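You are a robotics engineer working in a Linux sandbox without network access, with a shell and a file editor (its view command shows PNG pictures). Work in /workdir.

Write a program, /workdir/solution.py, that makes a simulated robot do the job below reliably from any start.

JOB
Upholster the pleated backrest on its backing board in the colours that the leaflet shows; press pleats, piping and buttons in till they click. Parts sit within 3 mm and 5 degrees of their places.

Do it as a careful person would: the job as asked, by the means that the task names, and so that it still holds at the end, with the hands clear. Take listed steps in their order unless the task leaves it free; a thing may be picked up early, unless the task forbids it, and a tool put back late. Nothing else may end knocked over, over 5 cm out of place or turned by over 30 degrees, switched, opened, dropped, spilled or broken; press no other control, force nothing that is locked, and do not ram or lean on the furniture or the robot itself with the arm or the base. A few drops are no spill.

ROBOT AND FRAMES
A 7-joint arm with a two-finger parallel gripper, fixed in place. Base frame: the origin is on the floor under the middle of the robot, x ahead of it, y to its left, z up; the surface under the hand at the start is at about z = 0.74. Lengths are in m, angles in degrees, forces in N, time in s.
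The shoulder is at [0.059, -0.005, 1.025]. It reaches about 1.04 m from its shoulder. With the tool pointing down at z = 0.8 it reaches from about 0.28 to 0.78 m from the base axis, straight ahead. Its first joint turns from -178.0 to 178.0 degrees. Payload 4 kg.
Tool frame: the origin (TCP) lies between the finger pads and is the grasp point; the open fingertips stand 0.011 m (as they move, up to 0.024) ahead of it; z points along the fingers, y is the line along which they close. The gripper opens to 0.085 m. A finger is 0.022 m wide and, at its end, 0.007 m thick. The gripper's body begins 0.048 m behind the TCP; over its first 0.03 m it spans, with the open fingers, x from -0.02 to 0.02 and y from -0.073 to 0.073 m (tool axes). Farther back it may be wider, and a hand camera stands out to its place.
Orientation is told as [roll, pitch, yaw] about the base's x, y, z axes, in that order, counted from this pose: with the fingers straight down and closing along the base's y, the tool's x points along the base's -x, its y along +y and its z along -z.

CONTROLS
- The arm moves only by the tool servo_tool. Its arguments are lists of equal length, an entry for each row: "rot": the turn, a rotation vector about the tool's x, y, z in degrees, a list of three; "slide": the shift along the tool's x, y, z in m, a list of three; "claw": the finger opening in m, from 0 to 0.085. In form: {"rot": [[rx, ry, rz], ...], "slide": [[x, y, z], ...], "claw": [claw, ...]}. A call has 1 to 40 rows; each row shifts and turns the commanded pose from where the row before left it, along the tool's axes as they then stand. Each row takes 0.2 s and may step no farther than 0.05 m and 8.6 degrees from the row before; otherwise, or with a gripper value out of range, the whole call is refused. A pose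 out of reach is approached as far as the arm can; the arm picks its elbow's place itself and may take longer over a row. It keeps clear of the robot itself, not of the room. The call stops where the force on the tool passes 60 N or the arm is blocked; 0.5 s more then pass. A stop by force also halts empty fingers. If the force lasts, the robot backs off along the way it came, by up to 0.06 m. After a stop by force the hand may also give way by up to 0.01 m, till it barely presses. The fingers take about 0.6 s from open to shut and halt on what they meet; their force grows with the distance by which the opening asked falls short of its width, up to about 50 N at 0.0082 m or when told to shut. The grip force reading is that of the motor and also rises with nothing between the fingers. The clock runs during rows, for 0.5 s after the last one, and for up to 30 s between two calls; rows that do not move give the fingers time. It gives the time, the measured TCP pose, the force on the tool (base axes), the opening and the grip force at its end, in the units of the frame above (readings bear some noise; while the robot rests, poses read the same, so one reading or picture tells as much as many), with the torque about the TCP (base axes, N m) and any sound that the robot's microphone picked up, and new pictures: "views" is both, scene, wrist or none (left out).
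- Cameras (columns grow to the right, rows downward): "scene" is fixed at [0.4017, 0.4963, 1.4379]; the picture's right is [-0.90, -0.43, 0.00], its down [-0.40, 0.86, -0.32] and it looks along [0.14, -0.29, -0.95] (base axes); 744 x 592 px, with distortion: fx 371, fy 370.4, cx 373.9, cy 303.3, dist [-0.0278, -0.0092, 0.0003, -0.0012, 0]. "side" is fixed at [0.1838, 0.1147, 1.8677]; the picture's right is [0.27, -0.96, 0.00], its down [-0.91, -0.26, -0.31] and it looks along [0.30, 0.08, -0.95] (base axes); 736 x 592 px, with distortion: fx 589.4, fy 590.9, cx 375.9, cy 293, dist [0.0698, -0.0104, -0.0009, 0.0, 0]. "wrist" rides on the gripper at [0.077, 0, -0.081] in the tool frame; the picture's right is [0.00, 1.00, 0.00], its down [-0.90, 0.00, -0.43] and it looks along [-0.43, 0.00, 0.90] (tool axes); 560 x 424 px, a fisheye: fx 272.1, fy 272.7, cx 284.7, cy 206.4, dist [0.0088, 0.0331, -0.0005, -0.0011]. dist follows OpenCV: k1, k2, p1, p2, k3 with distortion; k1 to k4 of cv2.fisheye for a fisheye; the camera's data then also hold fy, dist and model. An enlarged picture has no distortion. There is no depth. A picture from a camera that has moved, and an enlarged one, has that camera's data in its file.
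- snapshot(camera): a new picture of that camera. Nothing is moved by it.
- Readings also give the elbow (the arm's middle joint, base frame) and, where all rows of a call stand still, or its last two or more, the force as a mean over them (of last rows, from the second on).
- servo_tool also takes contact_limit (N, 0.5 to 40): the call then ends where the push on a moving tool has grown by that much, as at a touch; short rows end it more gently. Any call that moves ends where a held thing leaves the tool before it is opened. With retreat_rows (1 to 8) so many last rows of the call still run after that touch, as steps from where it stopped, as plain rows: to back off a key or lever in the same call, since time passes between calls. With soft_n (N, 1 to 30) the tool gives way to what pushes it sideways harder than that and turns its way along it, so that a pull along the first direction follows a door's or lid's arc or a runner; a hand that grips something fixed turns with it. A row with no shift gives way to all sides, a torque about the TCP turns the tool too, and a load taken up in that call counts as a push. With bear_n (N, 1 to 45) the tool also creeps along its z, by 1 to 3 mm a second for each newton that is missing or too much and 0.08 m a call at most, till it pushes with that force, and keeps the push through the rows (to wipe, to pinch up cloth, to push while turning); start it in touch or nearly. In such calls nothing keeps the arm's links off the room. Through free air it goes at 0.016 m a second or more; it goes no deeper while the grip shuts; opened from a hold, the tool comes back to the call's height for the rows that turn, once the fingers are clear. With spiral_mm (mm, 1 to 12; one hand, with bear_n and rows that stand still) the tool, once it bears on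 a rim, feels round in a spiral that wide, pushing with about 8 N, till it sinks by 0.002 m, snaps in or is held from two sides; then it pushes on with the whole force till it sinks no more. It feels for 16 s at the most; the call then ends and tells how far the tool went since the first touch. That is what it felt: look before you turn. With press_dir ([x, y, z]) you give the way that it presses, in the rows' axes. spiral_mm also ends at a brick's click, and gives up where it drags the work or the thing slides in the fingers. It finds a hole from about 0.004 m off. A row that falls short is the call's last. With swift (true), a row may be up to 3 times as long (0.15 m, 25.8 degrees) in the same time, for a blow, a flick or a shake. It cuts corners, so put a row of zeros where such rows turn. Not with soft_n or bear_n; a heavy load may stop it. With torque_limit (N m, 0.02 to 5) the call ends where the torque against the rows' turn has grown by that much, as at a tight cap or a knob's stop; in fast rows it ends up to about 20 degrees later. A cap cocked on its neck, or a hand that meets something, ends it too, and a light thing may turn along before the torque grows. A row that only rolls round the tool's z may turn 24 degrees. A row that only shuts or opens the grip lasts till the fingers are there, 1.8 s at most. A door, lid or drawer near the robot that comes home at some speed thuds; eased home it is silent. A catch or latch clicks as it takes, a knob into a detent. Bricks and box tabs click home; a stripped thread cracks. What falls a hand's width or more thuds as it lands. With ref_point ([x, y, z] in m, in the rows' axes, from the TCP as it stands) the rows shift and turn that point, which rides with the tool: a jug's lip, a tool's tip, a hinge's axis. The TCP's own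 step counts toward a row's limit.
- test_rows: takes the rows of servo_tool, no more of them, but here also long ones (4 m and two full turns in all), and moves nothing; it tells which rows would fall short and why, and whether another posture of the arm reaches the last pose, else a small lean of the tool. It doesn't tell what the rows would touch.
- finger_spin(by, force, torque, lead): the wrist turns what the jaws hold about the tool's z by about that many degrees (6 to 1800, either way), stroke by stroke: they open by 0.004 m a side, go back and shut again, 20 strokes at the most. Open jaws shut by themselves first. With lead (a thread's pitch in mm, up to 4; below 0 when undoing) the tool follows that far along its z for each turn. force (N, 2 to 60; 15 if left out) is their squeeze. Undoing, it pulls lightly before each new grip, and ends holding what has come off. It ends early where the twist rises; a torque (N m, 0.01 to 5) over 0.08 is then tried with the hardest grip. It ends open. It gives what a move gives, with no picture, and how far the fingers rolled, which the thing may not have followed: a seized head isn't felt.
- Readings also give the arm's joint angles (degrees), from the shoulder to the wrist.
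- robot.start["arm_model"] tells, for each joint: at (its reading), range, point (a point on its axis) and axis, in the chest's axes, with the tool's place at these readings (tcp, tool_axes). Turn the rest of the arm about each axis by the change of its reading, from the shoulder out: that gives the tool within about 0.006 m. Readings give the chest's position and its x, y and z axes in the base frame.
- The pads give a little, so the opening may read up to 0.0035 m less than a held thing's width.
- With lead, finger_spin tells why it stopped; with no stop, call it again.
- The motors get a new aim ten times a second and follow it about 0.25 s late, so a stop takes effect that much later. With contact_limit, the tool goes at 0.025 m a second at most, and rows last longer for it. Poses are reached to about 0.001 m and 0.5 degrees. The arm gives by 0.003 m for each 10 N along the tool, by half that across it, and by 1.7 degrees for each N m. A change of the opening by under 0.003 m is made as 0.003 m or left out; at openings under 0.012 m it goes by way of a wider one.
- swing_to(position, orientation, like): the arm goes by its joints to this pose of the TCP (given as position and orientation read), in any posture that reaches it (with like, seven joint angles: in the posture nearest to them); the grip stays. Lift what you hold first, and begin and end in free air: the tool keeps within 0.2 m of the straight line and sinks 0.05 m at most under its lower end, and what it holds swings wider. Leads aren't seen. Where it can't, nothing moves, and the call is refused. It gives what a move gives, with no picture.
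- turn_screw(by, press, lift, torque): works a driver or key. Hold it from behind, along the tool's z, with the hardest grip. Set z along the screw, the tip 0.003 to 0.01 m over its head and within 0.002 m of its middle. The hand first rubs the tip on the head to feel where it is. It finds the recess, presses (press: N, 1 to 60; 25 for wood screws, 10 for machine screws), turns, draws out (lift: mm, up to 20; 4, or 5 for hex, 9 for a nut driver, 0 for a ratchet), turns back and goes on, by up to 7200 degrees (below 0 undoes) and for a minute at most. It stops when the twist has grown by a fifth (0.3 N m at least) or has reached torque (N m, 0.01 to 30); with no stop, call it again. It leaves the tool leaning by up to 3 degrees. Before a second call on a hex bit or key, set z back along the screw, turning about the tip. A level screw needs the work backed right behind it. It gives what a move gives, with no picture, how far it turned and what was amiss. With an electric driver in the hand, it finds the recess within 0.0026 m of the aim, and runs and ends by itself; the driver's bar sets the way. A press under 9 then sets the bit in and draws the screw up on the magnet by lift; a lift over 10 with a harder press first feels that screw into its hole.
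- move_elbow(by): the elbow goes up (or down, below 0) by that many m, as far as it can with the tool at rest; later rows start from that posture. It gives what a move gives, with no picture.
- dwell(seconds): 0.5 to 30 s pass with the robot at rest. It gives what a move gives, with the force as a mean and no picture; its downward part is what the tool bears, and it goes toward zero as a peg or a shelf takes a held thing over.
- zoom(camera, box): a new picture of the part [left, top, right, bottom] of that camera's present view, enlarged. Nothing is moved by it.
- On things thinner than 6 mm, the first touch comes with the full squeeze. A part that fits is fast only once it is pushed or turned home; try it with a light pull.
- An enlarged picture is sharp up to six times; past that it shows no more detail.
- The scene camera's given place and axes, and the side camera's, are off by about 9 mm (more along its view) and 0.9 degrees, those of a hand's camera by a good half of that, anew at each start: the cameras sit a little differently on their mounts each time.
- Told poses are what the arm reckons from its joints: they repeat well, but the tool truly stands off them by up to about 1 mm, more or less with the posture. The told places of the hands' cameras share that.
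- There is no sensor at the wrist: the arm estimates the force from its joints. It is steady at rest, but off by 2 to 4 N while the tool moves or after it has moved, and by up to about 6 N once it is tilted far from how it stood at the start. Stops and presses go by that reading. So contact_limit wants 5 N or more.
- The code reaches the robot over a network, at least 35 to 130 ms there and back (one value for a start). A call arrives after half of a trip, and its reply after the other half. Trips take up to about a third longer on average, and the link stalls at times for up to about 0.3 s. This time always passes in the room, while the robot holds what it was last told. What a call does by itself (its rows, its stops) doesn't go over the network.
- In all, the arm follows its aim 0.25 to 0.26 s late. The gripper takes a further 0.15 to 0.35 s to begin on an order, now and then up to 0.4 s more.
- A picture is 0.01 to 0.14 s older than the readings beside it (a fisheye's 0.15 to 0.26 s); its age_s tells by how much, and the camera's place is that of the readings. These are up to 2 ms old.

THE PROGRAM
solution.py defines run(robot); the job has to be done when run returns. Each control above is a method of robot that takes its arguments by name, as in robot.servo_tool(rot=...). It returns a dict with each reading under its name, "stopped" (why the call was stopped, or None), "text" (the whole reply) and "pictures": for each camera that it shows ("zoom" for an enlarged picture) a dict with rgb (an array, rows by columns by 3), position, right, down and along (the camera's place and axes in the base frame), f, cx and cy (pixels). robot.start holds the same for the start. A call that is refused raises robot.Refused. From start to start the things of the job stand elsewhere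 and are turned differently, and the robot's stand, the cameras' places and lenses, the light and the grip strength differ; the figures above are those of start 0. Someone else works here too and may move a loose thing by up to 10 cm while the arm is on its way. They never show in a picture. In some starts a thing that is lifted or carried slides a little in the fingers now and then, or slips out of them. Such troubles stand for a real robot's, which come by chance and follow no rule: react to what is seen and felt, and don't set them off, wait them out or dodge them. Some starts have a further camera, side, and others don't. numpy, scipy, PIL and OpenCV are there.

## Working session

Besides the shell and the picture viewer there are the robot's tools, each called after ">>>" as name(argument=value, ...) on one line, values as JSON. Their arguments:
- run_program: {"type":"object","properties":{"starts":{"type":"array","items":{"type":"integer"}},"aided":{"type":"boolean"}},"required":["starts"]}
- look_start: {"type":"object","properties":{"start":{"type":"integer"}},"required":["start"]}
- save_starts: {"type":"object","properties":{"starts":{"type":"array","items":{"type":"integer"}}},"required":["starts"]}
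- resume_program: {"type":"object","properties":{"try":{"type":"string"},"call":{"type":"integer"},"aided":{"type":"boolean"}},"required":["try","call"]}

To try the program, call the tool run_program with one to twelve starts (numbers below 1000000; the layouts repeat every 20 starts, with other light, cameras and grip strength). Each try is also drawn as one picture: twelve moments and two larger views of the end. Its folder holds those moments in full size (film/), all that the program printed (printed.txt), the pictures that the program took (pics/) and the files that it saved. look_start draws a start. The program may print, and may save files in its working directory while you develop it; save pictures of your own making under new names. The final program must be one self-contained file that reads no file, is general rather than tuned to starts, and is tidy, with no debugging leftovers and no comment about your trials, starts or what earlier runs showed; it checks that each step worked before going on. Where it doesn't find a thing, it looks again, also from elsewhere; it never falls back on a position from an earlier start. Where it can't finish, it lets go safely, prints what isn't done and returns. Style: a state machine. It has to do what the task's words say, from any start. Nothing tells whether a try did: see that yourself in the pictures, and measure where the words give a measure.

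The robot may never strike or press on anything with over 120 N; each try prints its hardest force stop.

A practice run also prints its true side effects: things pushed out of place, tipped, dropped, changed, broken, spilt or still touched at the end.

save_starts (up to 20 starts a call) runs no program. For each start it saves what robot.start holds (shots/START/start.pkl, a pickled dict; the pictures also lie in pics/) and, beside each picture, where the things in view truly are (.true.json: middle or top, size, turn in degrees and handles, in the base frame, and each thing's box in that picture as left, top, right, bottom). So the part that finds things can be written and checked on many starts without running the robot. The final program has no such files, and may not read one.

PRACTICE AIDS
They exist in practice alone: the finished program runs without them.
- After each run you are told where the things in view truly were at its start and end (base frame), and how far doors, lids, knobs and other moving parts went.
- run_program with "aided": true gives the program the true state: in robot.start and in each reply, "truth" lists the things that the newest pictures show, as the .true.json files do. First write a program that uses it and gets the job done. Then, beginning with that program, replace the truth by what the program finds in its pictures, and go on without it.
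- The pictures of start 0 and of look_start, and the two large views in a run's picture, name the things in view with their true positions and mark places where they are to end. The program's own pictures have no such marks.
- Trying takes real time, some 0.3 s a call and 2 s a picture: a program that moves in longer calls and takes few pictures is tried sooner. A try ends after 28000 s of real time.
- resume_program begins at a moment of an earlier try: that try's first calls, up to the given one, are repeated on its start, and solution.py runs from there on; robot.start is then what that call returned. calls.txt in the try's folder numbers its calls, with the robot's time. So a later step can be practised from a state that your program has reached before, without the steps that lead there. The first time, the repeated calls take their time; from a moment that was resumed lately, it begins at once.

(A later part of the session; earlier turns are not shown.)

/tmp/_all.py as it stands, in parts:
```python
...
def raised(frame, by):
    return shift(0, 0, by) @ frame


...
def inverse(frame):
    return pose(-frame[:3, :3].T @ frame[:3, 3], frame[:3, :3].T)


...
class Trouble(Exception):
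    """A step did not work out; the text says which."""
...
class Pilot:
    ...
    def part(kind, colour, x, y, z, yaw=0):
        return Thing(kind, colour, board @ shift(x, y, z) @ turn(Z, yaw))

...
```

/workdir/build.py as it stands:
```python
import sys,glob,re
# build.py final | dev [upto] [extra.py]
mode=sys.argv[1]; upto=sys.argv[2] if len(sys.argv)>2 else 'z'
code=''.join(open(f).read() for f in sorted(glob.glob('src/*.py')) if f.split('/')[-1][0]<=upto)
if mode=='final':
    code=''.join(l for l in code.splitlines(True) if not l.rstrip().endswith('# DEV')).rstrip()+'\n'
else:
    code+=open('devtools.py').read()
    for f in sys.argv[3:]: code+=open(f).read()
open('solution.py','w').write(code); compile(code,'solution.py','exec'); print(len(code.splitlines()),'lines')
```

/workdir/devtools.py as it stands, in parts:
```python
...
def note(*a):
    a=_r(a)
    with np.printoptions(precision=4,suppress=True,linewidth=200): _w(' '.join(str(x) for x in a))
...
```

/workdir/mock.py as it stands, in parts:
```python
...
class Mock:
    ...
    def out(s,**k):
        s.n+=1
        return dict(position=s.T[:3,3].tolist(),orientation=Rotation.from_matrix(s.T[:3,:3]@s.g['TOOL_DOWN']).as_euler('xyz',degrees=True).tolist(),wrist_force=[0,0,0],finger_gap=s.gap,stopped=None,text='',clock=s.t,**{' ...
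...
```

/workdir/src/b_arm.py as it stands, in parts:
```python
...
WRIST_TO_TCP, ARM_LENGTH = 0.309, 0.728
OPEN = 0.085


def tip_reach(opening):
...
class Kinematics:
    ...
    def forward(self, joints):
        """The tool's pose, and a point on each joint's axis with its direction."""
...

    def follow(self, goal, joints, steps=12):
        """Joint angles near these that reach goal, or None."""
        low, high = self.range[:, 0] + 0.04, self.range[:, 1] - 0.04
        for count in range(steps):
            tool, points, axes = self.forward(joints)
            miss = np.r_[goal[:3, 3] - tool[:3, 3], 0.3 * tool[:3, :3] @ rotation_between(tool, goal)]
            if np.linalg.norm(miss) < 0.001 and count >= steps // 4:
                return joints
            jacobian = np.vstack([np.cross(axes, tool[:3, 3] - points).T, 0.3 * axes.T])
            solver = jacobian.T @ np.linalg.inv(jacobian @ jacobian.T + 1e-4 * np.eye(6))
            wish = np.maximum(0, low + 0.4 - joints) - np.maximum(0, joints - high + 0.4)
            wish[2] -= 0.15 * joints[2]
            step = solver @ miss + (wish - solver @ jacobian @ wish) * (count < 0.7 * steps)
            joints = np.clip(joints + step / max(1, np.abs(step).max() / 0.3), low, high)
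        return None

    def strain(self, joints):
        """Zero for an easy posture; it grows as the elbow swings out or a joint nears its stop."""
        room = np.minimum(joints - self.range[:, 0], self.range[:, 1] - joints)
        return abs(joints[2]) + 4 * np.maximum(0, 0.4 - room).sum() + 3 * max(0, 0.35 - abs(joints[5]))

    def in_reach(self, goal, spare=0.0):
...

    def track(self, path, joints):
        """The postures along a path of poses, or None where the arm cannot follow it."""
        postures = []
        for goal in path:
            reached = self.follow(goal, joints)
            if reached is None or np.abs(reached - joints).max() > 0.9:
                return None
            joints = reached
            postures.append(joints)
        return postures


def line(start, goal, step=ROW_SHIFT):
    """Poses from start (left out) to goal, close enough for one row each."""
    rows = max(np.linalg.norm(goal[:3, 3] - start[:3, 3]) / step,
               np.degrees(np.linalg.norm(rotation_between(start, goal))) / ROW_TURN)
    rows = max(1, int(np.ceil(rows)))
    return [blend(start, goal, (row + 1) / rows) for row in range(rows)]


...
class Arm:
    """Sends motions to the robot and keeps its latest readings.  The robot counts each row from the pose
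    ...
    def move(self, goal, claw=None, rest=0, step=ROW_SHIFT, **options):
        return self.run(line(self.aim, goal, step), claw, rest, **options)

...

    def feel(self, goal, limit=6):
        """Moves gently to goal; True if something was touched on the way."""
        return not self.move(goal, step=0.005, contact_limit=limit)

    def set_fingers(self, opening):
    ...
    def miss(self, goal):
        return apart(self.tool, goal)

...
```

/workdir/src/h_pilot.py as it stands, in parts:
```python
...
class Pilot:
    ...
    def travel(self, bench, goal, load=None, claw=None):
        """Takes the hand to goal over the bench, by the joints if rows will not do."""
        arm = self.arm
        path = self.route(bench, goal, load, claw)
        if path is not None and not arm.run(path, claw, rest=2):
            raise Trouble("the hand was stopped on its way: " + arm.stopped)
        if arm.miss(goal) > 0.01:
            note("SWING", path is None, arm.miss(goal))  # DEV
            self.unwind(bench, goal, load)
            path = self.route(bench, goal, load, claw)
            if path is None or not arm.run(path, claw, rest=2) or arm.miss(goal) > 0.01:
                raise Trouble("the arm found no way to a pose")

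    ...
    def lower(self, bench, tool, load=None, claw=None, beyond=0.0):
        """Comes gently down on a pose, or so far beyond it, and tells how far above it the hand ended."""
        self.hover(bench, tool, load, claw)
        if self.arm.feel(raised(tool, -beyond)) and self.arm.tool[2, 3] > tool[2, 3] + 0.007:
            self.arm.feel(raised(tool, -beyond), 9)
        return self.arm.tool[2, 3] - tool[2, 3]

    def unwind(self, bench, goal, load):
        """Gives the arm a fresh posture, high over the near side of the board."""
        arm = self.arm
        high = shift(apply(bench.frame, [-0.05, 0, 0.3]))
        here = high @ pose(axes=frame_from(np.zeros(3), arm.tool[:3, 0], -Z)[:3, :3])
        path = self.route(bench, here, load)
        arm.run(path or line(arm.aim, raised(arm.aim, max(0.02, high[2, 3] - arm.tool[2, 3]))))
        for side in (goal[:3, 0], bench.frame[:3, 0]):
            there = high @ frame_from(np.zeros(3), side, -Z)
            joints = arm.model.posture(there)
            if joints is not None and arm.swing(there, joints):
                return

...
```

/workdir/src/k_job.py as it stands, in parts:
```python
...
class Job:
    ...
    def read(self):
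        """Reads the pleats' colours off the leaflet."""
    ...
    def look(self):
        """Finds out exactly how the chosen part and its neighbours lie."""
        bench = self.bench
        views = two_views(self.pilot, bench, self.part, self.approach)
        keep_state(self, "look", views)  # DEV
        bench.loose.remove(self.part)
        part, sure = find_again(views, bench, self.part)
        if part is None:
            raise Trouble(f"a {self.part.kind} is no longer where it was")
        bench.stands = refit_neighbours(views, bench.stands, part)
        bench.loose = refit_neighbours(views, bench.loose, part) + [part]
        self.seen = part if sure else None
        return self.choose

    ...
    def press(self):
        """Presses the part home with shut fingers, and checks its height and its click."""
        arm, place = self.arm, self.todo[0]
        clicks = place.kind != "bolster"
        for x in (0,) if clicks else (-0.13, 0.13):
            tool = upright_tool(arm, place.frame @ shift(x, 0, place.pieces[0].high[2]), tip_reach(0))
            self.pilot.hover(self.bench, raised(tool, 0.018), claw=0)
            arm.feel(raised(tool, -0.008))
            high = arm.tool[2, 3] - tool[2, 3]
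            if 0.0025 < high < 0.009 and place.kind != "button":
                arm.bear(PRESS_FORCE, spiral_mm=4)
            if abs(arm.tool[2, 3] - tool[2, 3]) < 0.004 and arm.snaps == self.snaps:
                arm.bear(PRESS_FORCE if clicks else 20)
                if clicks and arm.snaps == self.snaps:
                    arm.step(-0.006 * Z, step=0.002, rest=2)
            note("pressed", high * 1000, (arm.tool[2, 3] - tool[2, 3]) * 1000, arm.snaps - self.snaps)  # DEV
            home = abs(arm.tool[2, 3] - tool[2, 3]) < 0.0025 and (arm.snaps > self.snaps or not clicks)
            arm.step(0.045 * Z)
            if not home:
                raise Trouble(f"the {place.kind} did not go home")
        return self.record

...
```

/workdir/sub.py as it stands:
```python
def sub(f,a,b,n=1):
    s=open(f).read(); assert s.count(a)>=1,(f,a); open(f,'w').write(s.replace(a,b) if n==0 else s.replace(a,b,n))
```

```bash
cd /workdir && sed -n '325,352p;375,425p' runs/021_start5/log.txt | grep -v '^   e ' | grep -v '^   >' | cut -c1-420; sed -n '481,530p' runs/021_start5/log.txt | grep -v '^   e ' | grep -v '^   >' | cut -c1-420; cat t22.py
```

```text
== record
keep 28 done 267.8
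== choose
options [[1.8, 'place', 'strip', [0.606, -0.534]], [1.5, 'place', 'strip', [0.68, -0.397]], [1.6, 'place', 'strip', [0.389, -0.508]]]
STEP 11 place strip [0.68, -0.397, 0.746] {'width': 0.0328, 'give': 0.0035, 'final': True, 'skew': 0, 'cost': 0.3107, 'opening': 0.0468} [0.0, 0.0, -1.0]
== look
keep 29 look 275.2
refit strip [-0.488, -0.513, -0.048] up [0.0, -0.995, 0.103] z 0.7456 [[48.7319, 0.9998], [49.0958, 0.996]]
== choose
options [[1.8, 'place', 'strip', [0.606, -0.534]], [1.6, 'place', 'strip', [0.389, -0.508]], [0.0, 'place', 'strip', [0.679, -0.397]]]
STEP 11 place strip [0.679, -0.397, 0.746] {'width': 0.0328, 'give': 0.0035, 'final': True, 'skew': 0, 'cost': 0.3141, 'opening': 0.0468} [0.0, 0.0, -1.0]
== grip
keep 30 hand 284.7
in hand strip [[[0.298, 0.585, 0.208], [-2.1, 0.2, 0.4], [34.3, 1.0]], [[-1.8, 0.6, 1.9], [-4.6, 1.3, 0.5], [35.1, 1.0]]]
== carry
== recover
== survey
stock [['hw', [75, 412, 13], 0.95], ['rw', [-15, -408, -9], 0.99], ['bw', [-46, -225, 8], 1.0], ['bw', [-32, -300, 8], 1.0], ['sr', [-107, -489, -6], 1.0], ['sr', [110, -513, -6], 0.99], ['sr', [33, 30, 22], 0.7], ['bb', [8, 475, -1], 1.0], ['bb', [26, 233, -1], 1.0], ['bb', [-104, 432, -1], 1.0], ['bb', [172, 371, -1], 1.0], ['bb', [-208, 375, -1], 1.0], ['bb', [74, 391, 43], 0.87]]
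keep 32 stock 329.2
== choose
STEP 11 seat strip [0.528, 0.011, 0.774] None [-0.0, -0.0, -1.0]
== look
keep 33 look 351.0
refit strip [0.6, 0.1, -5.0] up [-0.0, -0.0, 1.0] z 0.7686 [[31.098, 0.9979], [31.2, 1.0]]
== choose
STEP 11 seat strip [0.528, 0.011, 0.769] None [-0.0, -0.0, -1.0]
== seat
== press
== recover
== survey
stock [['hw', [76, 412, 13], 0.96], ['rw', [-15, -408, -9], 0.86], ['bw', [-46, -225, 8], 1.0], ['bw', [-32, -300, 8], 1.0], ['sr', [110, -513, -6], 1.0], ['sr', [-40, -30, 22], 0.7], ['bb', [74, 391, 43], 1.0], ['bb', [-104, 432, -1], 1.0], ['bb', [9, 475, -1], 1.0], ['bb', [172, 371, -1], 1.0], ['bb', [26, 233, -1], 1.0], ['bb', [-208, 375, -1], 1.0]]
keep 38 stock 420.7
== choose
STEP 10 seat strip [0.455, -0.05, 0.774] None [-0.0, -0.0, -1.0]
== look
keep 39 look 443.5
refit strip [-1.1, -0.5, 0.0] up [-0.004, 0.0, 1.0] z 0.7736 [[31.197, 0.9999], [27.883, 0.8307]]
== choose
STEP 10 seat strip [0.454, -0.05, 0.774] None [-0.0, -0.0, -1.0]
== seat
== press
# show kept views: run, numbers ; draws part outline
import dev,pickle,sys,glob
globals().update(dev.env('j')); from montage import montage
ims=[]
for k in sys.argv[3:]:
    d=pickle.load(open(glob.glob(f'runs/{sys.argv[1]}/k{int(k):03d}_*.pkl')[0],'rb'))
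    for w in d['views'][-int(sys.argv[2]):]:
        v=dev.revive(globals(),w); t=Thing(*d['part'][:3])
        if d['held'] is not None: t=t.at(d['tool']@d['held'])
        im=dev.draw(globals(),v,[t]); cv2.putText(im,k,(5,25),0,.8,(0,0,255),2); ims.append(im)
montage(ims,min(4,len(ims)),'v/w.png',.75 if len(ims)<4 else .6)
```

```bash
cd /workdir && python3 - <<'E'
import re,numpy as np
for run in ('021_start5','021_start7','021_start17'):
    prev=None; st=''; out=[]
    for l in open(f'runs/{run}/log.txt'):
        if l.startswith('=='): st=l.split()[1]
        m=re.match(r'   > t([\d.]+) (\[.*?\]) (\[.*?\]) F(\[.*?\])',l)
        if m:
            F=np.array(eval(m[4]))
            if 'touch' in l: out.append(f"{st}:{F[2]-prev[2]:.1f}")
            prev=F
    print(run,' '.join(out))
E
```

```text
021_start5 insert:1.5 insert:0.3 insert:0.0 park:3.0 insert:1.4 insert:1.1 insert:1.3 press:2.5 seat:0.6 press:2.1 seat:-0.7 press:1.0 press:1.1 press:0.8 press:1.1 press:1.3 press:2.4 press:0.7 press:1.0 press:0.8 press:2.2 insert_button:1.1 press:0.6 press:1.2 park:1.4 press:2.4
021_start7 press:1.7
021_start17 insert:2.2 insert:0.4 insert:0.7 park:1.8 insert:1.3 insert:2.2 press:2.2 insert:1.7 press:2.5 press:0.5 press:3.9 press:2.6 press:-0.5 press:2.2 press:0.8 insert:0.1 press:1.5 press:0.8 press:0.1 press:1.2 insert_button:1.9 insert_button:-0.4 insert_button:1.0 insert_button:-0.8 press:1.9 press:2.5 park:0.6 press:1.9 park:1.5 insert_button:0.3 insert_button:-0.4 insert_button:0.3 press:2.5
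```

```bash
cd /workdir && cat sub.py && python3 - <<'E'
from sub import sub
sub('src/b_arm.py','''OPEN = 0.085
''','''OPEN = 0.085
POST, POST_ROOM = np.array([-0.04, 0.17]), 0.125  # the post on the robot's own stand, and the elbow's berth around it
''')
sub('src/b_arm.py','''    def follow(self, goal, joints, steps=12):
        """Joint angles near these that reach goal, or None."""''','''    def follow(self, goal, joints, steps=12, tidy=True):
        """Joint angles near these that reach goal, or None.  Unless tidy, they are found as the robot
        finds them in rows: by the least motion, which lets the elbow swing out."""''')
sub('src/b_arm.py','''            wish[2] -= 0.15 * joints[2]
''','''            wish[2] -= 0.15 * joints[2] * tidy
''')
sub('src/b_arm.py','''    def strain(self, joints):
        """Zero for an easy posture; it grows as the elbow swings out or a joint nears its stop."""
        room = np.minimum(joints - self.range[:, 0], self.range[:, 1] - joints)
        return abs(joints[2]) + 4 * np.maximum(0, 0.4 - room).sum() + 3 * max(0, 0.35 - abs(joints[5]))
''','''    def elbow(self, joints):
        return self.forward(joints)[1][3]

    def crowding(self, joints):
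        """How far the arm has come into the berth around the post; below zero outside it."""
        return POST_ROOM - np.linalg.norm(self.forward(joints)[1][2:6, :2] - POST, axis=1).min()

    def strain(self, joints):
        """Zero for an easy posture; it grows as the elbow swings out or nears the post, or a joint its stop."""
        room = np.minimum(joints - self.range[:, 0], self.range[:, 1] - joints)
        return (abs(joints[2]) + 4 * np.maximum(0, 0.4 - room).sum() + 3 * max(0, 0.35 - abs(joints[5]))
                + 50 * max(0, self.crowding(joints) + 0.015))
''')
sub('src/b_arm.py','''    def track(self, path, joints):''','''    def track(self, path, joints, tidy=True):''')
sub('src/b_arm.py','''            reached = self.follow(goal, joints)
''','''            reached = self.follow(goal, joints, tidy=tidy)
''')
sub('src/b_arm.py','''    def feel(self, goal, limit=6):
        """Moves gently to goal; True if something was touched on the way."""
        return not self.move(goal, step=0.005, contact_limit=limit)
''','''    def fly(self, path, claw=None):
        """Follows a path through free air in legs, raising the elbow wherever it swings far out or to the post."""
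        while path:
            postures = self.model.track(path, self.joints, tidy=False) or []
            awkward = [row for row, joints in enumerate(postures) if abs(joints[2]) > 1 or self.model.crowding(joints) > 0]
            rows = max(3, min(awkward, default=len(path)))
            leg, path = path[:rows], path[rows:]
            if not self.run(leg, claw, rest=0 if path else 2):
                return False
            self.raise_elbow(0.001 if path else 0.012)
        return True

    def raise_elbow(self, least):
        """Raises the elbow to its easy place, if that is at least so much higher."""
        easy = self.model.follow(self.model.forward(self.joints)[0], self.joints, 40)
        by = 0 if easy is None else (self.model.elbow(easy) - self.model.elbow(self.joints))[2]
        if by > least:
            note("   elbow", by, np.degrees(easy))  # DEV
            self.read(self.robot.move_elbow(by=float(by)))

    def feel(self, goal, limit=6, slack=0.002):
        """Moves gently to goal, or till something is touched.  The force is only estimated, so a touch
        with more than slack to go is put to the proof with a firmer one."""
        if not self.move(goal, step=0.005, contact_limit=limit) and self.miss(goal) > slack:
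            self.move(goal, step=0.005, contact_limit=limit + 3)
''')
sub('src/h_pilot.py','''        if path is not None and not arm.run(path, claw, rest=2):''','''        if path is not None and not arm.fly(path, claw):''')
sub('src/h_pilot.py','''not arm.run(path, claw, rest=2) or arm.miss''','''not arm.fly(path, claw) or arm.miss''')
sub('src/h_pilot.py','''        if self.arm.feel(raised(tool, -beyond)) and self.arm.tool[2, 3] > tool[2, 3] + 0.007:
            self.arm.feel(raised(tool, -beyond), 9)
''','''        self.arm.feel(raised(tool, -beyond), slack=beyond + 0.003)
''')
sub('src/h_pilot.py','''        arm.run(path or line(''','''        arm.fly(path or line(''')
sub('src/k_job.py','''arm.feel(raised(tool, -0.008))''','''arm.feel(raised(tool, -0.008), slack=0.0115)''')
sub('src/k_job.py','''        if part is None:
            raise Trouble(f"the {self.part.kind} cannot be made out in the hand")
        self.held = inverse(self.arm.tool) @ part.frame
''','''        if part is not None:
            self.held = inverse(self.arm.tool) @ part.frame
        elif self.action == "place":
            raise Trouble(f"the {self.part.kind} cannot be made out in the hand")
''')
E
grep -n "feel(" src/*.py; cat mock.py | head -70; python3 build.py dev
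```

```text
def sub(f,a,b,n=1):
    s=open(f).read(); assert s.count(a)>=1,(f,a); open(f,'w').write(s.replace(a,b) if n==0 else s.replace(a,b,n))
src/b_arm.py:200:    def feel(self, goal, limit=6, slack=0.002):
src/h_pilot.py:81:        self.arm.feel(raised(tool, -beyond), slack=beyond + 0.003)
src/k_job.py:207:        self.arm.feel(last, limit)
src/k_job.py:260:        arm.feel(tool)
src/k_job.py:266:        arm.feel(shift(np.sign(end) * (0.087 - abs(end)) * strip[:3, 0]) @ arm.aim, 8)
src/k_job.py:310:            arm.feel(raised(tool, -0.008), slack=0.0115)
import numpy as np, pickle, sys, runpy
from scipy.spatial.transform import Rotation
class Mock:
    class Refused(Exception): pass
    def __init__(s,g,i):
        s.g=g; s.start=pickle.load(open(f'/workdir/shots/{i}/start.pkl','rb')); s.k=g['Kinematics'](s.start); s.q=np.radians(s.start['joint angles']); s.T=s.k.forward(s.q)[0]; s.gap=.085; s.t=0; s.n=0
    def out(s,**k):
        s.n+=1
        return dict(position=s.T[:3,3].tolist(),orientation=Rotation.from_matrix(s.T[:3,:3]@s.g['TOOL_DOWN']).as_euler('xyz',degrees=True).tolist(),wrist_force=[0,0,0],finger_gap=s.gap,stopped=None,text='',clock=s.t,**{'joint angles':np.degrees(s.q).tolist()},**k)
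    def servo_tool(s,rot,slide,claw,**k):
        assert len(rot)<=40
        for r,l in zip(rot,slide):
            assert np.linalg.norm(r)<=8.6 and np.linalg.norm(l)<=.05
            s.T=s.T@s.g['nudge'](np.r_[l,np.radians(r)]); q=s.k.follow(s.T,s.q); s.t+=.2
            if q is None: print('unreachable')
            else: s.q=q
        s.gap=claw[-1]; s.t+=.5; return s.out()
    def swing_to(s,position,orientation,like): s.q=np.radians(like); s.T=s.k.forward(s.q)[0]; print('swing'); return s.out()
    def snapshot(s,camera): return s.out(pictures={camera:s.start['pictures'][camera]})
    def zoom(s,camera,box): return s.out(pictures={'zoom':s.start['pictures'][camera]})
if __name__=='__main__':
    import os,time; g=runpy.run_path('/workdir/solution.py'); os.makedirs('/tmp/m',exist_ok=True); os.chdir('/tmp/m')
    for i in map(int,sys.argv[1:]):
        t=time.time(); m=Mock(g,i)
        try: g['run'](m)
        except g['Trouble'] as e: print(e)
        print(i,'robot s',round(m.t),'calls',m.n,'cpu',round(time.time()-t,1))
2041 lines
```

```bash
cd /workdir && python3 - <<'E'
from sub import sub
sub('src/b_arm.py','self.joints)[0], self.joints, 40)','self.joints)[0], self.joints, 160)')
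E
python3 build.py dev
```

```text
2041 lines
```

>>> run_program(starts=[21,22,23,24])

```text
start 21: the program ran to its end; ended at 1104 s after 587 calls; force stops 0; side effects: none; picture: runs/025_start21/film.png
truly, at the start (base frame, m): vinyl bolster middle [0.44, -0.443, 0.76], turned -90.0 degrees; vinyl bolster middle [0.445, -0.537, 0.76], turned -89.0 degrees; vinyl pleat middle [0.321, -0.187, 0.758], turned -15.0 degrees; vinyl pleat middle [0.553, 0.09, 0.758], turned -90.0 degrees; vinyl pleat middle [0.395, 0.176, 0.758], turned -90.0 degrees; vinyl pleat middle [0.57, 0.016, 0.758], turned -90.0 degrees; vinyl pleat middle [0.373, 0.102, 0.758], turned -86.0 degrees; tufting button middle [0.346, 0.22, 0.747], turned -105.0 degrees; tufting button middle [0.432, -0.007, 0.747], turned 141.0 degrees; tufting button middle [0.359, 0.009, 0.747], turned 126.0 degrees; tufting button middle [0.554, 0.134, 0.748], turned -22.0 degrees; tufting button middle [0.429, 0.237, 0.748], turned -163.0 degrees; tufting button middle [0.685, 0.237, 0.747], turned 118.0 degrees; piping strip middle [0.551, -0.722, 0.746], turned -101.0 degrees; piping strip middle [0.566, -0.606, 0.762], turned -90.0 degrees; piping strip middle [0.349, -0.724, 0.746], turned -49.0 degrees
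truly, at the end (base frame, m): vinyl bolster middle [0.593, -0.22, 0.772], turned 180.0 degrees; vinyl bolster middle [0.397, -0.22, 0.772], turned 180.0 degrees; vinyl pleat middle [0.495, -0.344, 0.77], turned -90.0 degrees; vinyl pleat middle [0.495, -0.282, 0.77], turned -90.0 degrees; vinyl pleat middle [0.495, -0.22, 0.77], turned -90.0 degrees; vinyl pleat middle [0.495, -0.158, 0.77], turned -90.0 degrees; vinyl pleat middle [0.495, -0.096, 0.77], turned -90.0 degrees; tufting button middle [0.593, -0.12, 0.774], turned -138.0 degrees; tufting button middle [0.593, -0.22, 0.774], turned 165.0 degrees; tufting button middle [0.397, -0.12, 0.774], turned 72.0 degrees; tufting button middle [0.397, -0.32, 0.774], turned 45.0 degrees; tufting button middle [0.593, -0.32, 0.774], turned 137.0 degrees; tufting button middle [0.397, -0.22, 0.774], turned 44.0 degrees; piping strip middle [0.495, -0.189, 0.769], turned -90.0 degrees; piping strip middle [0.495, -0.127, 0.769], turned -90.0 degrees; piping strip middle [0.495, -0.313, 0.769], turned 90.0 degrees
The leaflet shows: white, teal, blue, teal, white
Setback: the fingers did not close on the button
The backrest is done.

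start 22: the program ran to its end; ended at 1408 s after 715 calls; force stops 0; side effects: none; picture: runs/025_start22/film.png
truly, at the start (base frame, m): vinyl bolster middle [0.651, 0.088, 0.76], turned -43.0 degrees; vinyl bolster middle [0.739, 0.065, 0.76], turned -46.0 degrees; vinyl pleat middle [0.267, 0.371, 0.758], turned -45.0 degrees; vinyl pleat middle [0.332, 0.535, 0.758], turned -53.0 degrees; vinyl pleat middle [0.112, 0.52, 0.758], turned 138.0 degrees; vinyl pleat middle [0.392, 0.485, 0.758], turned -45.0 degrees; vinyl pleat middle [0.211, 0.418, 0.758], turned -45.0 degrees; tufting button middle [0.111, 0.398, 0.747], turned -59.0 degrees; tufting button middle [0.231, 0.25, 0.747], turned -75.0 degrees; tufting button middle [0.461, 0.555, 0.747], turned -50.0 degrees; tufting button middle [0.299, 0.296, 0.754], turned 127.0 degrees; tufting button middle [0.471, 0.473, 0.748], turned 110.0 degrees; tufting button middle [0.16, 0.47, 0.748], turned 13.0 degrees; piping strip middle [0.768, -0.228, 0.746], turned -116.0 degrees; piping strip middle [0.875, -0.069, 0.746], turned 160.0 degrees; piping strip middle [0.738, -0.11, 0.762], turned -45.0 degrees
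truly, at the end (base frame, m): vinyl bolster middle [0.575, 0.335, 0.772], turned 45.0 degrees; vinyl bolster middle [0.437, 0.196, 0.772], turned -135.0 degrees; vinyl pleat middle [0.593, 0.178, 0.77], turned -45.0 degrees; vinyl pleat middle [0.549, 0.221, 0.77], turned -44.0 degrees; vinyl pleat middle [0.506, 0.265, 0.77], turned 135.0 degrees; vinyl pleat middle [0.462, 0.309, 0.77], turned -45.0 degrees; vinyl pleat middle [0.418, 0.353, 0.77], turned -45.0 degrees; tufting button middle [0.366, 0.267, 0.774], turned -71.0 degrees; tufting button middle [0.436, 0.196, 0.774], turned -91.0 degrees; tufting button middle [0.507, 0.125, 0.774], turned 150.0 degrees; tufting button middle [0.575, 0.335, 0.774], turned -103.0 degrees; tufting button middle [0.504, 0.405, 0.774], turned 128.0 degrees; tufting button middle [0.646, 0.264, 0.774], turned -42.0 degrees; piping strip middle [0.527, 0.243, 0.769], turned -45.0 degrees; piping strip middle [0.571, 0.2, 0.769], turned 135.0 degrees; piping strip middle [0.44, 0.331, 0.769], turned -45.0 degrees
The leaflet shows: white, teal, blue, teal, white
Setback: the pleat slipped out of the fingers
Setback: the strip slipped out of the fingers
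Setback: the fingers met something beside a strip
Setback: the fingers did not close on the strip
Setback: there is no pose to look from
Setback: the hand was stopped on its way: stopped in row 3: the held thing left the tool; the commanded pose is now the measured one
The backrest is done.

start 23: the program ran to its end; ended at 1095 s after 584 calls; force stops 0; side effects: none; picture: runs/025_start23/film.png
truly, at the start (base frame, m): vinyl bolster middle [0.563, 0.144, 0.76], turned -44.0 degrees; vinyl bolster middle [0.649, 0.116, 0.76], turned -50.0 degrees; vinyl pleat middle [0.198, 0.412, 0.758], turned -40.0 degrees; vinyl pleat middle [0.264, 0.612, 0.758], turned -45.0 degrees; vinyl pleat middle [0.078, 0.542, 0.758], turned 136.0 degrees; vinyl pleat middle [0.335, 0.593, 0.758], turned -46.0 degrees; vinyl pleat middle [0.141, 0.474, 0.758], turned -32.0 degrees; tufting button middle [0.008, 0.548, 0.747], turned -73.0 degrees; tufting button middle [0.268, 0.704, 0.748], turned 116.0 degrees; tufting button middle [0.258, 0.79, 0.748], turned -87.0 degrees; tufting button middle [0.197, 0.783, 0.745], turned -177.0 degrees; tufting button middle [0.313, 0.488, 0.748], turned -139.0 degrees; tufting button middle [0.126, 0.644, 0.747], turned 178.0 degrees; piping strip middle [0.636, -0.008, 0.762], turned -45.0 degrees; piping strip middle [0.758, 0.113, 0.762], turned -45.0 degrees; piping strip middle [0.731, -0.047, 0.749], turned -45.0 degrees
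truly, at the end (base frame, m): vinyl bolster middle [0.504, 0.405, 0.772], turned -135.0 degrees; vinyl bolster middle [0.365, 0.266, 0.772], turned -135.0 degrees; vinyl pleat middle [0.347, 0.424, 0.77], turned -45.0 degrees; vinyl pleat middle [0.391, 0.38, 0.77], turned -45.0 degrees; vinyl pleat middle [0.435, 0.336, 0.77], turned 135.0 degrees; vinyl pleat middle [0.479, 0.292, 0.77], turned -45.0 degrees; vinyl pleat middle [0.523, 0.248, 0.77], turned -45.0 degrees; tufting button middle [0.504, 0.405, 0.774], turned -89.0 degrees; tufting button middle [0.436, 0.196, 0.774], turned 79.0 degrees; tufting button middle [0.575, 0.334, 0.774], turned -180.0 degrees; tufting button middle [0.295, 0.337, 0.774], turned 38.0 degrees; tufting button middle [0.433, 0.476, 0.774], turned 180.0 degrees; tufting button middle [0.366, 0.267, 0.774], turned 139.0 degrees; piping strip middle [0.369, 0.402, 0.769], turned -45.0 degrees; piping strip middle [0.413, 0.358, 0.769], turned -45.0 degrees; piping strip middle [0.457, 0.314, 0.769], turned 135.0 degrees
The leaflet shows: white, teal, blue, teal, white
Setback: there is no pose to look from
Setback: the fingers did not close on the button
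The backrest is done.

start 24: the program ran to its end; ended at 1160 s after 645 calls; force stops 0; side effects: rest button0 on the floor; picture: runs/025_start24/film.png
truly, at the start (base frame, m): vinyl bolster middle [0.452, -0.259, 0.76], turned -92.0 degrees; vinyl bolster middle [0.469, -0.34, 0.76], turned -91.0 degrees; vinyl pleat middle [0.314, 0.097, 0.758], turned 168.0 degrees; vinyl pleat middle [0.578, 0.297, 0.758], turned -107.0 degrees; vinyl pleat middle [0.395, 0.376, 0.758], turned -90.0 degrees; vinyl pleat middle [0.57, 0.216, 0.758], turned -90.0 degrees; vinyl pleat middle [0.365, 0.303, 0.758], turned -85.0 degrees; tufting button middle [0.552, 0.462, 0.746], turned 87.0 degrees; tufting button middle [0.468, 0.427, 0.747], turned 137.0 degrees; tufting button middle [0.651, 0.382, 0.747], turned -61.0 degrees; tufting button middle [0.404, 0.245, 0.747], turned 120.0 degrees; tufting button middle [0.421, 0.186, 0.748], turned 123.0 degrees; tufting button middle [0.623, 0.176, 0.75], turned 108.0 degrees; piping strip middle [0.394, -0.548, 0.746], turned -104.0 degrees; piping strip middle [0.566, -0.406, 0.762], turned -90.0 degrees; piping strip middle [0.611, -0.537, 0.746], turned -89.0 degrees
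truly, at the end (base frame, m): vinyl bolster middle [0.397, -0.02, 0.772], turned 0.0 degrees; vinyl bolster middle [0.593, -0.02, 0.772], turned 180.0 degrees; vinyl pleat middle [0.495, -0.144, 0.77], turned 90.0 degrees; vinyl pleat middle [0.495, -0.082, 0.77], turned -90.0 degrees; vinyl pleat middle [0.495, -0.02, 0.77], turned -90.0 degrees; vinyl pleat middle [0.495, 0.042, 0.77], turned -90.0 degrees; vinyl pleat middle [0.495, 0.104, 0.77], turned -90.0 degrees; tufting button middle [0.428, 0.297, 0.008], turned -124.0 degrees; tufting button middle [0.593, -0.02, 0.774], turned 115.0 degrees; tufting button middle [0.397, -0.02, 0.774], turned -84.0 degrees; tufting button middle [0.593, 0.08, 0.774], turned 90.0 degrees; tufting button middle [0.593, -0.12, 0.774], turned 46.0 degrees; tufting button middle [0.397, 0.08, 0.774], turned 52.0 degrees; piping strip middle [0.495, 0.011, 0.769], turned -90.0 degrees; piping strip middle [0.495, 0.073, 0.769], turned -90.0 degrees; piping strip middle [0.495, -0.051, 0.769], turned -90.0 degrees
The leaflet shows: white, teal, blue, teal, white
Setback: the strip slipped out of the fingers
Setback: the hand was stopped on its way: stopped in row 5: the held thing left the tool; the commanded pose is now the measured one
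Setback: the button slipped out of the fingers
Setback: no blue button is in sight
Setback: no blue button is in sight
Setback: no blue button is in sight
Setback: no blue button is in sight
Setback: no blue button is in sight
Setback: no blue button is in sight
Setback: no blue button is in sight
Setback: no blue button is in sight
Not done: blue button
```

```bash
cd /workdir && cat > tr.sh <<'E'
#!/bin/bash
# context of each trouble: run [before] [which]
grep -v '^   e' /workdir/runs/$1/log.txt | grep -vE '^(options|== choose)' | sed -e 's/mean force: [^|]*//' -e "s/'final': //;s/'width': /w/;s/'give': /g/;s/'skew': /sk/;s/'cost': /c/;s/'opening': /o/" | awk -v B=${2:-10} -v W=${3:-0} '{L[NR]=$0} /^TROUBLE/{n++; if(W==0||W==n){print "--- " n; for(i=NR-B;i<=NR;i++) print L[i]}}' | cut -c1-${4:-200}
E
chmod +x tr.sh; ./tr.sh 025_start24 14 1;  ./tr.sh 025_start24 14 2; ./tr.sh 025_start24 18 3
```

```text
--- 1
STEP 11 place strip [0.395, -0.547, 0.746] {w0.0328, g0.0035, True, sk0, c0.3452, o0.0468} [0.0, 0.0, -1.0]
== look
   > t238.4 [0.4578, -0.456, 0.8538] [-14.2, 7.3, 7.5] F[-1.1, 0.4, 0.4] gap 0.0853 q[-15, 55, 55, 78, -34, 58, -104] 
   > t240.6 [0.4575, -0.4558, 0.8543] [-14.4, 7.3, 7.7] F[-2.0, 0.1, -0.5] gap 0.0853 q[-32, 46, 19, 77, 2, 51, -128] 
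   > t242.1 [0.4508, -0.5276, 0.8583] [-16.5, 8.1, -16.2] F[0.1, 0.6, -0.5] gap 0.0853 q[-35, 57, 26, 55, -4, 68, -144] 
   > t244.0 [0.3406, -0.5338, 0.8245] [-0.3, -0.1, -13.6] F[0.7, 0.5, -0.4] gap 0.0853 q[-56, 51, 14, 69, -12, 61, -123] 
keep 27 look 244.0
refit strip [0.341, -0.12, 0.122] up [0.008, 0.994, 0.105] z 0.7457 [[47.17, 0.9789], [49.4, 1.0]]
STEP 11 place strip [0.395, -0.547, 0.746] {w0.0328, g0.0035, True, sk0, c0.2238, o0.0468} [0.0, 0.0, -1.0]
== grip
   > t246.3 [0.3339, -0.5319, 0.8133] [0.2, -0.2, -13.6] F[-0.8, 0.3, 1.3] gap 0.0473 q[-56, 52, 14, 70, -13, 60, -122] 
   > t248.9 [0.3341, -0.5323, 0.7636] [0.2, -0.2, -14.2] F[-1.8, 1.9, 0.6] gap 0.0473 q[-56, 56, 14, 72, -14, 54, -122] 
   > t250.6 [0.334, -0.5323, 0.7638] [0.2, -0.2, -14.2] F[-1.7, 1.5, 0.8] gap 0.0336 q[-56, 56, 14, 72, -14, 54, -122] 
   > t252.1 [0.334, -0.532, 0.8203] [0.2, -0.2, -14.1] F[-1.5, 1.4, 0.1] gap 0.0 q[-56, 51, 15, 70, -14, 60, -122] stopped in row 6: the held thing left the tool; the commanded pose is now the measure
TROUBLE the strip slipped out of the fingers
--- 2
   > t695.3 [0.4406, 0.0968, 0.8563] [16.7, 15.5, -53.0] F[0.6, 1.2, 1.1] gap 0.0853 q[-20, 28, -23, 120, -23, 32, 144] 
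   > t697.4 [0.4221, 0.1846, 0.8282] [-0.2, 0.0, -57.9] F[1.8, 0.3, 1.5] gap 0.0853 q[29, 31, 3, 112, -2, 38, 98] 
keep 60 look 697.4
refit button [0.724, -0.181, 0.097] up [0.987, 0.0, 0.159] z 0.7516 [[55.8821, 0.9998], [50.25, 0.9412]]
STEP 4 park button [0.433, 0.168, 0.752] {w0.006, g0.004, False, sk0, c0.9, o0.02} [0.0, 0.0, -1.0]
== grip
   > t703.6 [0.4222, 0.1844, 0.8161] [-0.2, 0.0, -57.4] F[-0.5, 0.1, 2.1] gap 0.0203 q[29, 32, 2, 112, -2, 36, 98] 
   > t706.2 [0.4227, 0.1841, 0.7674] [-0.2, 0.0, -57.4] F[-0.7, 1.5, 1.1] gap 0.0203 q[28, 38, 2, 114, -2, 28, 98] 
   > t707.4 [0.4227, 0.1841, 0.7674] [-0.2, 0.0, -57.4] F[-0.7, 1.4, 0.8] gap 0.0061 q[28, 38, 2, 114, -2, 28, 98] 
   > t709.1 [0.4222, 0.1841, 0.8229] [-0.2, 0.0, -57.4] F[0.4, 1.2, -0.2] gap 0.0061 q[28, 31, 1, 112, -1, 37, 97] 
keep 61 hand 709.1
in hand button [[[0.065, 0.052, -0.032], [-0.2, -0.0, 0.1], [13.3, 0.7]], [[0.145, 0.075, 0.04], [-0.1, 0.4, 0.1], [13.3, 0.7]]]
== park
   > t711.8 [0.5095, 0.2122, 0.8193] [-0.3, 0.0, -57.5] F[-1.6, 0.3, -0.5] gap 0.0 q[27, 40, 3, 94, -2, 46, 99] | stopped in row 5: the held thing left the tool; the commanded pose is now the measured
TROUBLE the hand was stopped on its way: stopped in row 5: the held thing left the tool; the commanded pose is now the measured one
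--- 3
   > t849.8 [0.3968, 0.0807, 0.8564] [0.2, 0.3, -179.7] F[0.4, 0.9, 0.0] gap 0.0 q[-6, 24, -26, 120, 17, 39, -31] 
== record
keep 72 done 849.8
STEP 2 park button [0.567, 0.448, 0.751] {w0.006, g0.004, False, sk0, c1.4227, o0.02} [0.126, -0.119, -0.985]
== look
   > t855.8 [0.5658, 0.3503, 0.8593] [15.1, 10.1, -55.9] F[-1.5, 1.9, 0.5] gap 0.0853 q[1, 55, -56, 82, 46, 49, 60] 
   > t858.2 [0.5656, 0.351, 0.8596] [15.2, 10.2, -56.0] F[-1.3, 1.9, -0.4] gap 0.0853 q[17, 44, -21, 83, 6, 40, 88] 
   > t859.6 [0.5869, 0.3845, 0.8597] [17.0, 11.6, -40.0] F[0.5, 0.4, 1.9] gap 0.0853 q[14, 52, -29, 71, 8, 48, 103] 
   > t861.0 [0.5867, 0.3847, 0.8598] [17.0, 11.6, -40.0] F[0.9, 1.2, -0.8] gap 0.0853 q[22, 49, -13, 72, -9, 48, 114] 
   > t863.1 [0.5343, 0.4797, 0.8256] [-0.2, -10.0, -43.5] F[-0.8, 1.3, 1.2] gap 0.0853 q[51, 63, 5, 43, 6, 75, 86] 
keep 73 look 863.1
refit button [0.475, -0.686, 0.096] up [0.987, 0.0, 0.161] z 0.7516 [[51.1158, 0.9444], [44.0657, 0.8809]]
STEP 2 park button [0.568, 0.447, 0.752] {w0.006, g0.004, False, sk0, c1.4259, o0.02} [0.125, -0.121, -0.985]
== grip
   > t867.4 [0.542, 0.4723, 0.818] [-0.2, -9.8, -43.9] F[0.4, 1.8, 1.6] gap 0.0197 q[50, 63, 5, 44, 6, 74, 86] 
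   > t870.2 [0.5419, 0.472, 0.7661] [-0.2, -9.8, -43.9] F[-0.7, 3.5, 2.0] gap 0.0197 q[50, 66, 4, 46, 6, 68, 85] 
   > t871.5 [0.5423, 0.4724, 0.7661] [-0.2, -9.8, -43.9] F[-2.3, 0.4, -0.4] gap 0.0055 q[50, 67, 4, 46, 6, 68, 85] 
   > t872.9 [0.5417, 0.4725, 0.8159] [-0.1, -9.8, -43.9] F[-1.7, 0.3, 0.7] gap 0.0 q[51, 63, 6, 44, 4, 73, 87] stopped in row 5: the held thing left the tool; the commanded pose is now the measured on
TROUBLE the button slipped out of the fingers
```

```bash
cd /workdir && python3 t22.py 025_start24 2 73; for k in 1 2 3 4 5 6; do ./tr.sh 025_start22 9 $k 190; done
```

```text
--- 1
   > t128.8 [0.3312, 0.5356, 0.8361] [-0.2, 0.1, -142.8] F[1.1, -0.1, -0.2] gap 0.0853 q[63, 50, 0, 68, 0, 62, -26] 
keep 11 look 128.8
refit pleat [0.5, -1.2, 0.1] up [0.003, 0.0, 1.0] z 0.7582 [[31.2, 1.0], [30.7425, 0.9905]]
STEP 15 place pleat [0.332, 0.535, 0.758] {w0.046, g0.009, True, sk0, c0.0, o0.06} [0.0, 0.0, -1.0]
== grip
   > t130.8 [0.3317, 0.5345, 0.8101] [-0.1, 0.1, -142.8] F[2.6, -1.2, -0.5] gap 0.0603 q[63, 52, 0, 70, 0, 58, -26] 
   > t132.9 [0.3317, 0.5353, 0.776] [-0.1, 0.1, -142.8] F[2.7, -1.0, 0.4] gap 0.0603 q[63, 55, 0, 71, 0, 54, -26] 
   > t134.6 [0.3315, 0.5351, 0.7758] [-0.1, 0.1, -143.2] F[1.5, 0.1, 0.8] gap 0.0461 q[63, 55, 0, 71, 0, 54, -26] 
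   > t136.1 [0.3319, 0.5349, 0.8287] [-0.2, 0.2, -143.2] F[1.7, -1.1, 0.7] gap 0.0116 q[63, 50, 0, 69, 0, 60, -26] stopped in row 5: the held thing left the tool; the commanded pose is now t
TROUBLE the pleat slipped out of the fingers
--- 2
   > t347.3 [0.7124, -0.2013, 0.8229] [0.3, 0.0, 154.2] F[2.6, -1.4, -1.2] gap 0.0853 q[-14, 64, 9, 40, -8, 76, -5] 
keep 29 look 347.3
refit strip [-0.671, 0.11, -0.081] up [0.005, 0.994, 0.106] z 0.7456 [[48.5308, 0.9803], [44.1514, 0.9993]]
STEP 11 place strip [0.768, -0.229, 0.746] {w0.0328, g0.0035, True, sk0, c0.2831, o0.0468} [0.0, 0.0, -1.0]
== grip
   > t349.9 [0.7114, -0.2006, 0.8121] [0.1, -0.4, 153.7] F[1.4, -0.6, -0.6] gap 0.0468 q[-14, 65, 9, 41, -8, 76, -6] 
   > t352.5 [0.7115, -0.2006, 0.7626] [0.1, -0.4, 153.7] F[1.8, 0.4, 1.3] gap 0.0472 q[-14, 68, 9, 43, -9, 70, -6] 
   > t354.2 [0.7118, -0.2007, 0.7635] [0.2, 0.0, 153.8] F[2.3, -1.5, 1.6] gap 0.034 q[-14, 68, 9, 44, -8, 69, -5] 
   > t355.7 [0.7119, -0.2008, 0.8143] [0.2, 0.2, 153.8] F[0.6, 0.1, -0.2] gap 0.0 q[-14, 64, 9, 42, -8, 74, -6] stopped in row 5: the held thing left the tool; the commanded pose is now the 
TROUBLE the strip slipped out of the fingers
--- 3
   > t488.9 [0.4607, 0.1782, 0.8137] [-53.9, -0.3, -134.9] F[2.9, -2.0, -1.1] gap 0.0336 q[-7, 62, -13, 77, -26, 83, 54] 
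   > t490.2 [0.4659, 0.173, 0.8019] [-53.9, -0.3, -134.9] F[2.4, -1.4, -0.7] gap 0.0336 q[-7, 64, -13, 75, -26, 83, 55] 
   > t491.6 [0.4644, 0.1745, 0.8051] [-53.9, -0.3, -134.9] F[4.9, -1.7, -2.4] gap 0.0448 q[-7, 63, -13, 76, -26, 83, 55] 
   > t493.7 [0.4418, 0.1521, 0.8052] [-53.8, -0.3, -134.9] F[3.4, -0.9, -3.0] gap 0.0452 q[-10, 61, -13, 81, -25, 81, 58] 
   > t494.5 [0.442, 0.1517, 0.8458] [-53.6, -0.2, -134.9] F[3.7, -1.0, -1.8] gap 0.0448 q[-9, 57, -12, 82, -26, 84, 56] 
== seat
   > t497.2 [0.4392, 0.1554, 0.8152] [-0.1, -0.1, -135.1] F[1.4, -0.1, 1.2] gap 0.0 q[26, 32, 5, 112, -5, 36, 27] 
   > t498.7 [0.4397, 0.1556, 0.8091] [-0.2, -0.1, -135.1] F[0.4, -0.4, 0.4] gap 0.0 q[25, 33, 5, 112, -5, 35, 27] stopped in row 3: touch'
   > t499.9 [0.4395, 0.1554, 0.809] [-0.1, 0.1, -135.1] F[1.3, -1.7, 0.6] gap 0.0 q[25, 33, 5, 112, -5, 35, 27] stopped in row 1: touch'
TROUBLE the fingers met something beside a strip
--- 4
   > t577.4 [0.8409, -0.0126, 0.8655] [-23.2, 5.0, 69.0] F[1.8, 0.9, 0.4] gap 0.0853 q[12, 63, 24, 42, -8, 58, -111] 
   > t579.3 [0.8494, -0.1217, 0.826] [-29.6, -6.0, 71.3] F[2.3, 1.3, 1.9] gap 0.0853 q[-5, 60, 9, 58, -14, 33, -93] 
keep 43 look 579.3
refit strip [-0.122, 0.161, -0.041] up [-0.008, 0.994, 0.106] z 0.7456 [[30.8737, 0.7458], [40.6167, 0.8775]]
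STEP 9 park strip [0.875, -0.068, 0.746] {w0.0328, g0.0035, False, sk-30, c4.1686, o0.0588} [0.386, 0.317, -0.866]
== grip
   > t582.2 [0.874, -0.0702, 0.8139] [-0.4, -29.7, 39.5] F[4.3, -0.5, 1.4] gap 0.0592 q[-13, 74, 3, 26, -29, 63, -118] 
   > t584.9 [0.8732, -0.0698, 0.7661] [0.2, -29.7, 39.2] F[2.8, 1.2, 0.1] gap 0.0592 q[-13, 78, 2, 27, -30, 60, -116] 
   > t586.7 [0.8764, -0.0713, 0.7763] [-0.3, -30.5, 39.6] F[4.4, -0.7, 9.0] gap 0.014 q[-14, 77, 2, 27, -30, 60, -115] 
TROUBLE the fingers did not close on the strip
--- 5
   > t1096.8 [0.6467, 0.2627, 0.8457] [-0.1, 0.3, 45.1] F[1.1, -0.1, 1.4] gap 0.0 q[34, 57, 25, 55, -21, 72, -148] 
   > t1098.7 [0.6465, 0.2638, 0.8294] [-0.1, 0.3, 45.1] F[2.2, -0.8, 2.6] gap 0.0 q[34, 58, 25, 56, -22, 71, -148] stopped in row 6: touch'
   > t1100.3 [0.6467, 0.2636, 0.8276] [-0.2, -0.1, 45.1] F[-11.7, -6.4, 38.0] gap 0.0 q[34, 58, 24, 56, -22, 70, -147] | heard: snap
pressed 1.6832 -0.1168 1
   > t1101.3 [0.6457, 0.2633, 0.8465] [-0.1, 0.3, 45.1] F[1.8, -0.5, 0.1] gap 0.0 q[34, 57, 25, 55, -22, 72, -148] 
== record
keep 76 done 1101.3
STEP 3 park button [0.089, 0.398, 0.751] {w0.022, g0.007, False, sk0, c0.1111, o0.036} [-0.174, -0.002, -0.985]
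== look
TROUBLE there is no pose to look from
--- 6
== grip
   > t1300.5 [0.4585, 0.5811, 0.8818] [-12.5, 19.8, 128.2] F[1.7, 0.2, 1.8] gap 0.0237 q[69, 62, 12, 38, 13, 77, -116] 
   > t1305.3 [0.4589, 0.5803, 0.7759] [-12.5, 19.9, 128.2] F[1.4, 0.3, 3.5] gap 0.0237 q[69, 68, 13, 45, 13, 65, -120] 
   > t1306.7 [0.4587, 0.581, 0.7772] [-12.5, 19.9, 128.2] F[3.0, 0.4, 3.7] gap 0.0112 q[70, 68, 13, 44, 13, 66, -120] 
   > t1308.6 [0.4594, 0.5811, 0.8311] [-12.5, 19.8, 128.2] F[0.5, -0.1, 1.2] gap 0.0112 q[69, 65, 10, 42, 14, 71, -118] 
keep 91 hand 1308.6
in hand button [[[2.9, 0.7, -0.2], [-3.8, -0.0, -0.7], [23.7, 0.9]], [[3.5, 1.2, -1.3], [-2.2, -1.3, 0.3], [26.6, 1.0]]]
== park
   > t1312.2 [0.4533, 0.5744, 0.8903] [-12.5, 19.8, 126.9] F[1.2, 0.2, 1.0] gap 0.0 q[69, 61, 11, 40, 14, 78, -117] stopped in row 3: the held thing left the tool; the commanded pose is now 
TROUBLE the hand was stopped on its way: stopped in row 3: the held thing left the tool; the commanded pose is now the measured one
```

View /workdir/v/w.png

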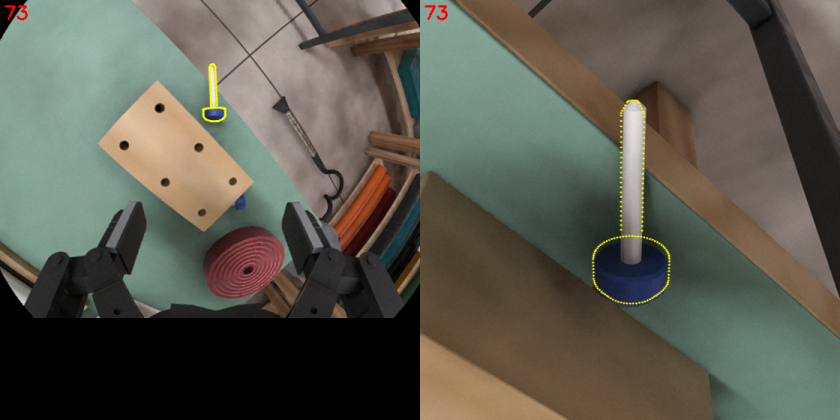

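```bash
cd /workdir && grep -n -A14 "TROUBLE the fingers met something beside" runs/025_start22/log.txt | grep -v '   [e>]' | cut -c1-100;  grep -E "^(stock|refit strip|keep .* (stock|look))" runs/025_start22/log.txt | sed -n '12,40p' | cut -c1-260 | grep -A3 stock | head -20; python3 t22.py 021_start5 1 33 39
```

```text
570:TROUBLE the fingers met something beside a strip
571-== recover
576-== survey
stock [['hw', [76, 412, 13], 0.98], ['rw', [-15, -409, -9], 0.94], ['bw', [-23, -228, 8], 1.0], ['bw', [23, -307, 8], 0.97], ['sr', [70, -410, 11], 1.0], ['sr', [25, -498, -6], 1.0], ['sr', [-169, -536, -6], 0.99], ['bb', [-121, 190, 0], 1.0], ['bb', [193, 247
keep 30 stock 380.7
keep 31 look 404.4
refit strip [-0.041, 0.956, 0.046] up [-0.007, -0.001, 1.0] z 0.7626 [[41.64, 0.9365], [33.1539, 0.9528]]
keep 35 look 441.4
--
stock [['hw', [76, 412, 13], 1.0], ['rw', [-15, -408, -9], 0.98], ['bw', [-23, -227, 8], 1.0], ['bw', [23, -307, 8], 1.0], ['sr', [25, -497, -6], 1.0], ['sr', [-41, -31, 22], 0.72], ['bb', [-125, 384, 0], 1.0], ['bb', [-217, 203, 0], 1.0], ['bb', [193, 247, -1
keep 40 stock 524.1
keep 41 look 549.5
refit strip [-0.4, -1.4, 0.0] up [-0.006, -0.001, 1.0] z 0.7736 [[24.7628, 0.8659], [28.8948, 0.8754]]
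keep 43 look 579.3
--
stock [['hw', [76, 412, 13], 1.0], ['rw', [-15, -408, -9], 1.0], ['bw', [-23, -227, 8], 1.0], ['bw', [23, -307, 8], 1.0], ['sr', [29, -491, -6], 1.0], ['bb', [-121, 190, 0], 1.0], ['bb', [193, 247, 0], 1.0], ['bb', [-201, 389, -1], 1.0], ['bb', [-125, 385, -1]
keep 44 stock 626.0
keep 45 look 650.6
refit strip [0.466, -1.0, -0.019] up [-0.002, 0.995, 0.104] z 0.7456 [[33.5487, 0.7801], [49.4, 1.0]]
keep 47 look 699.2
```

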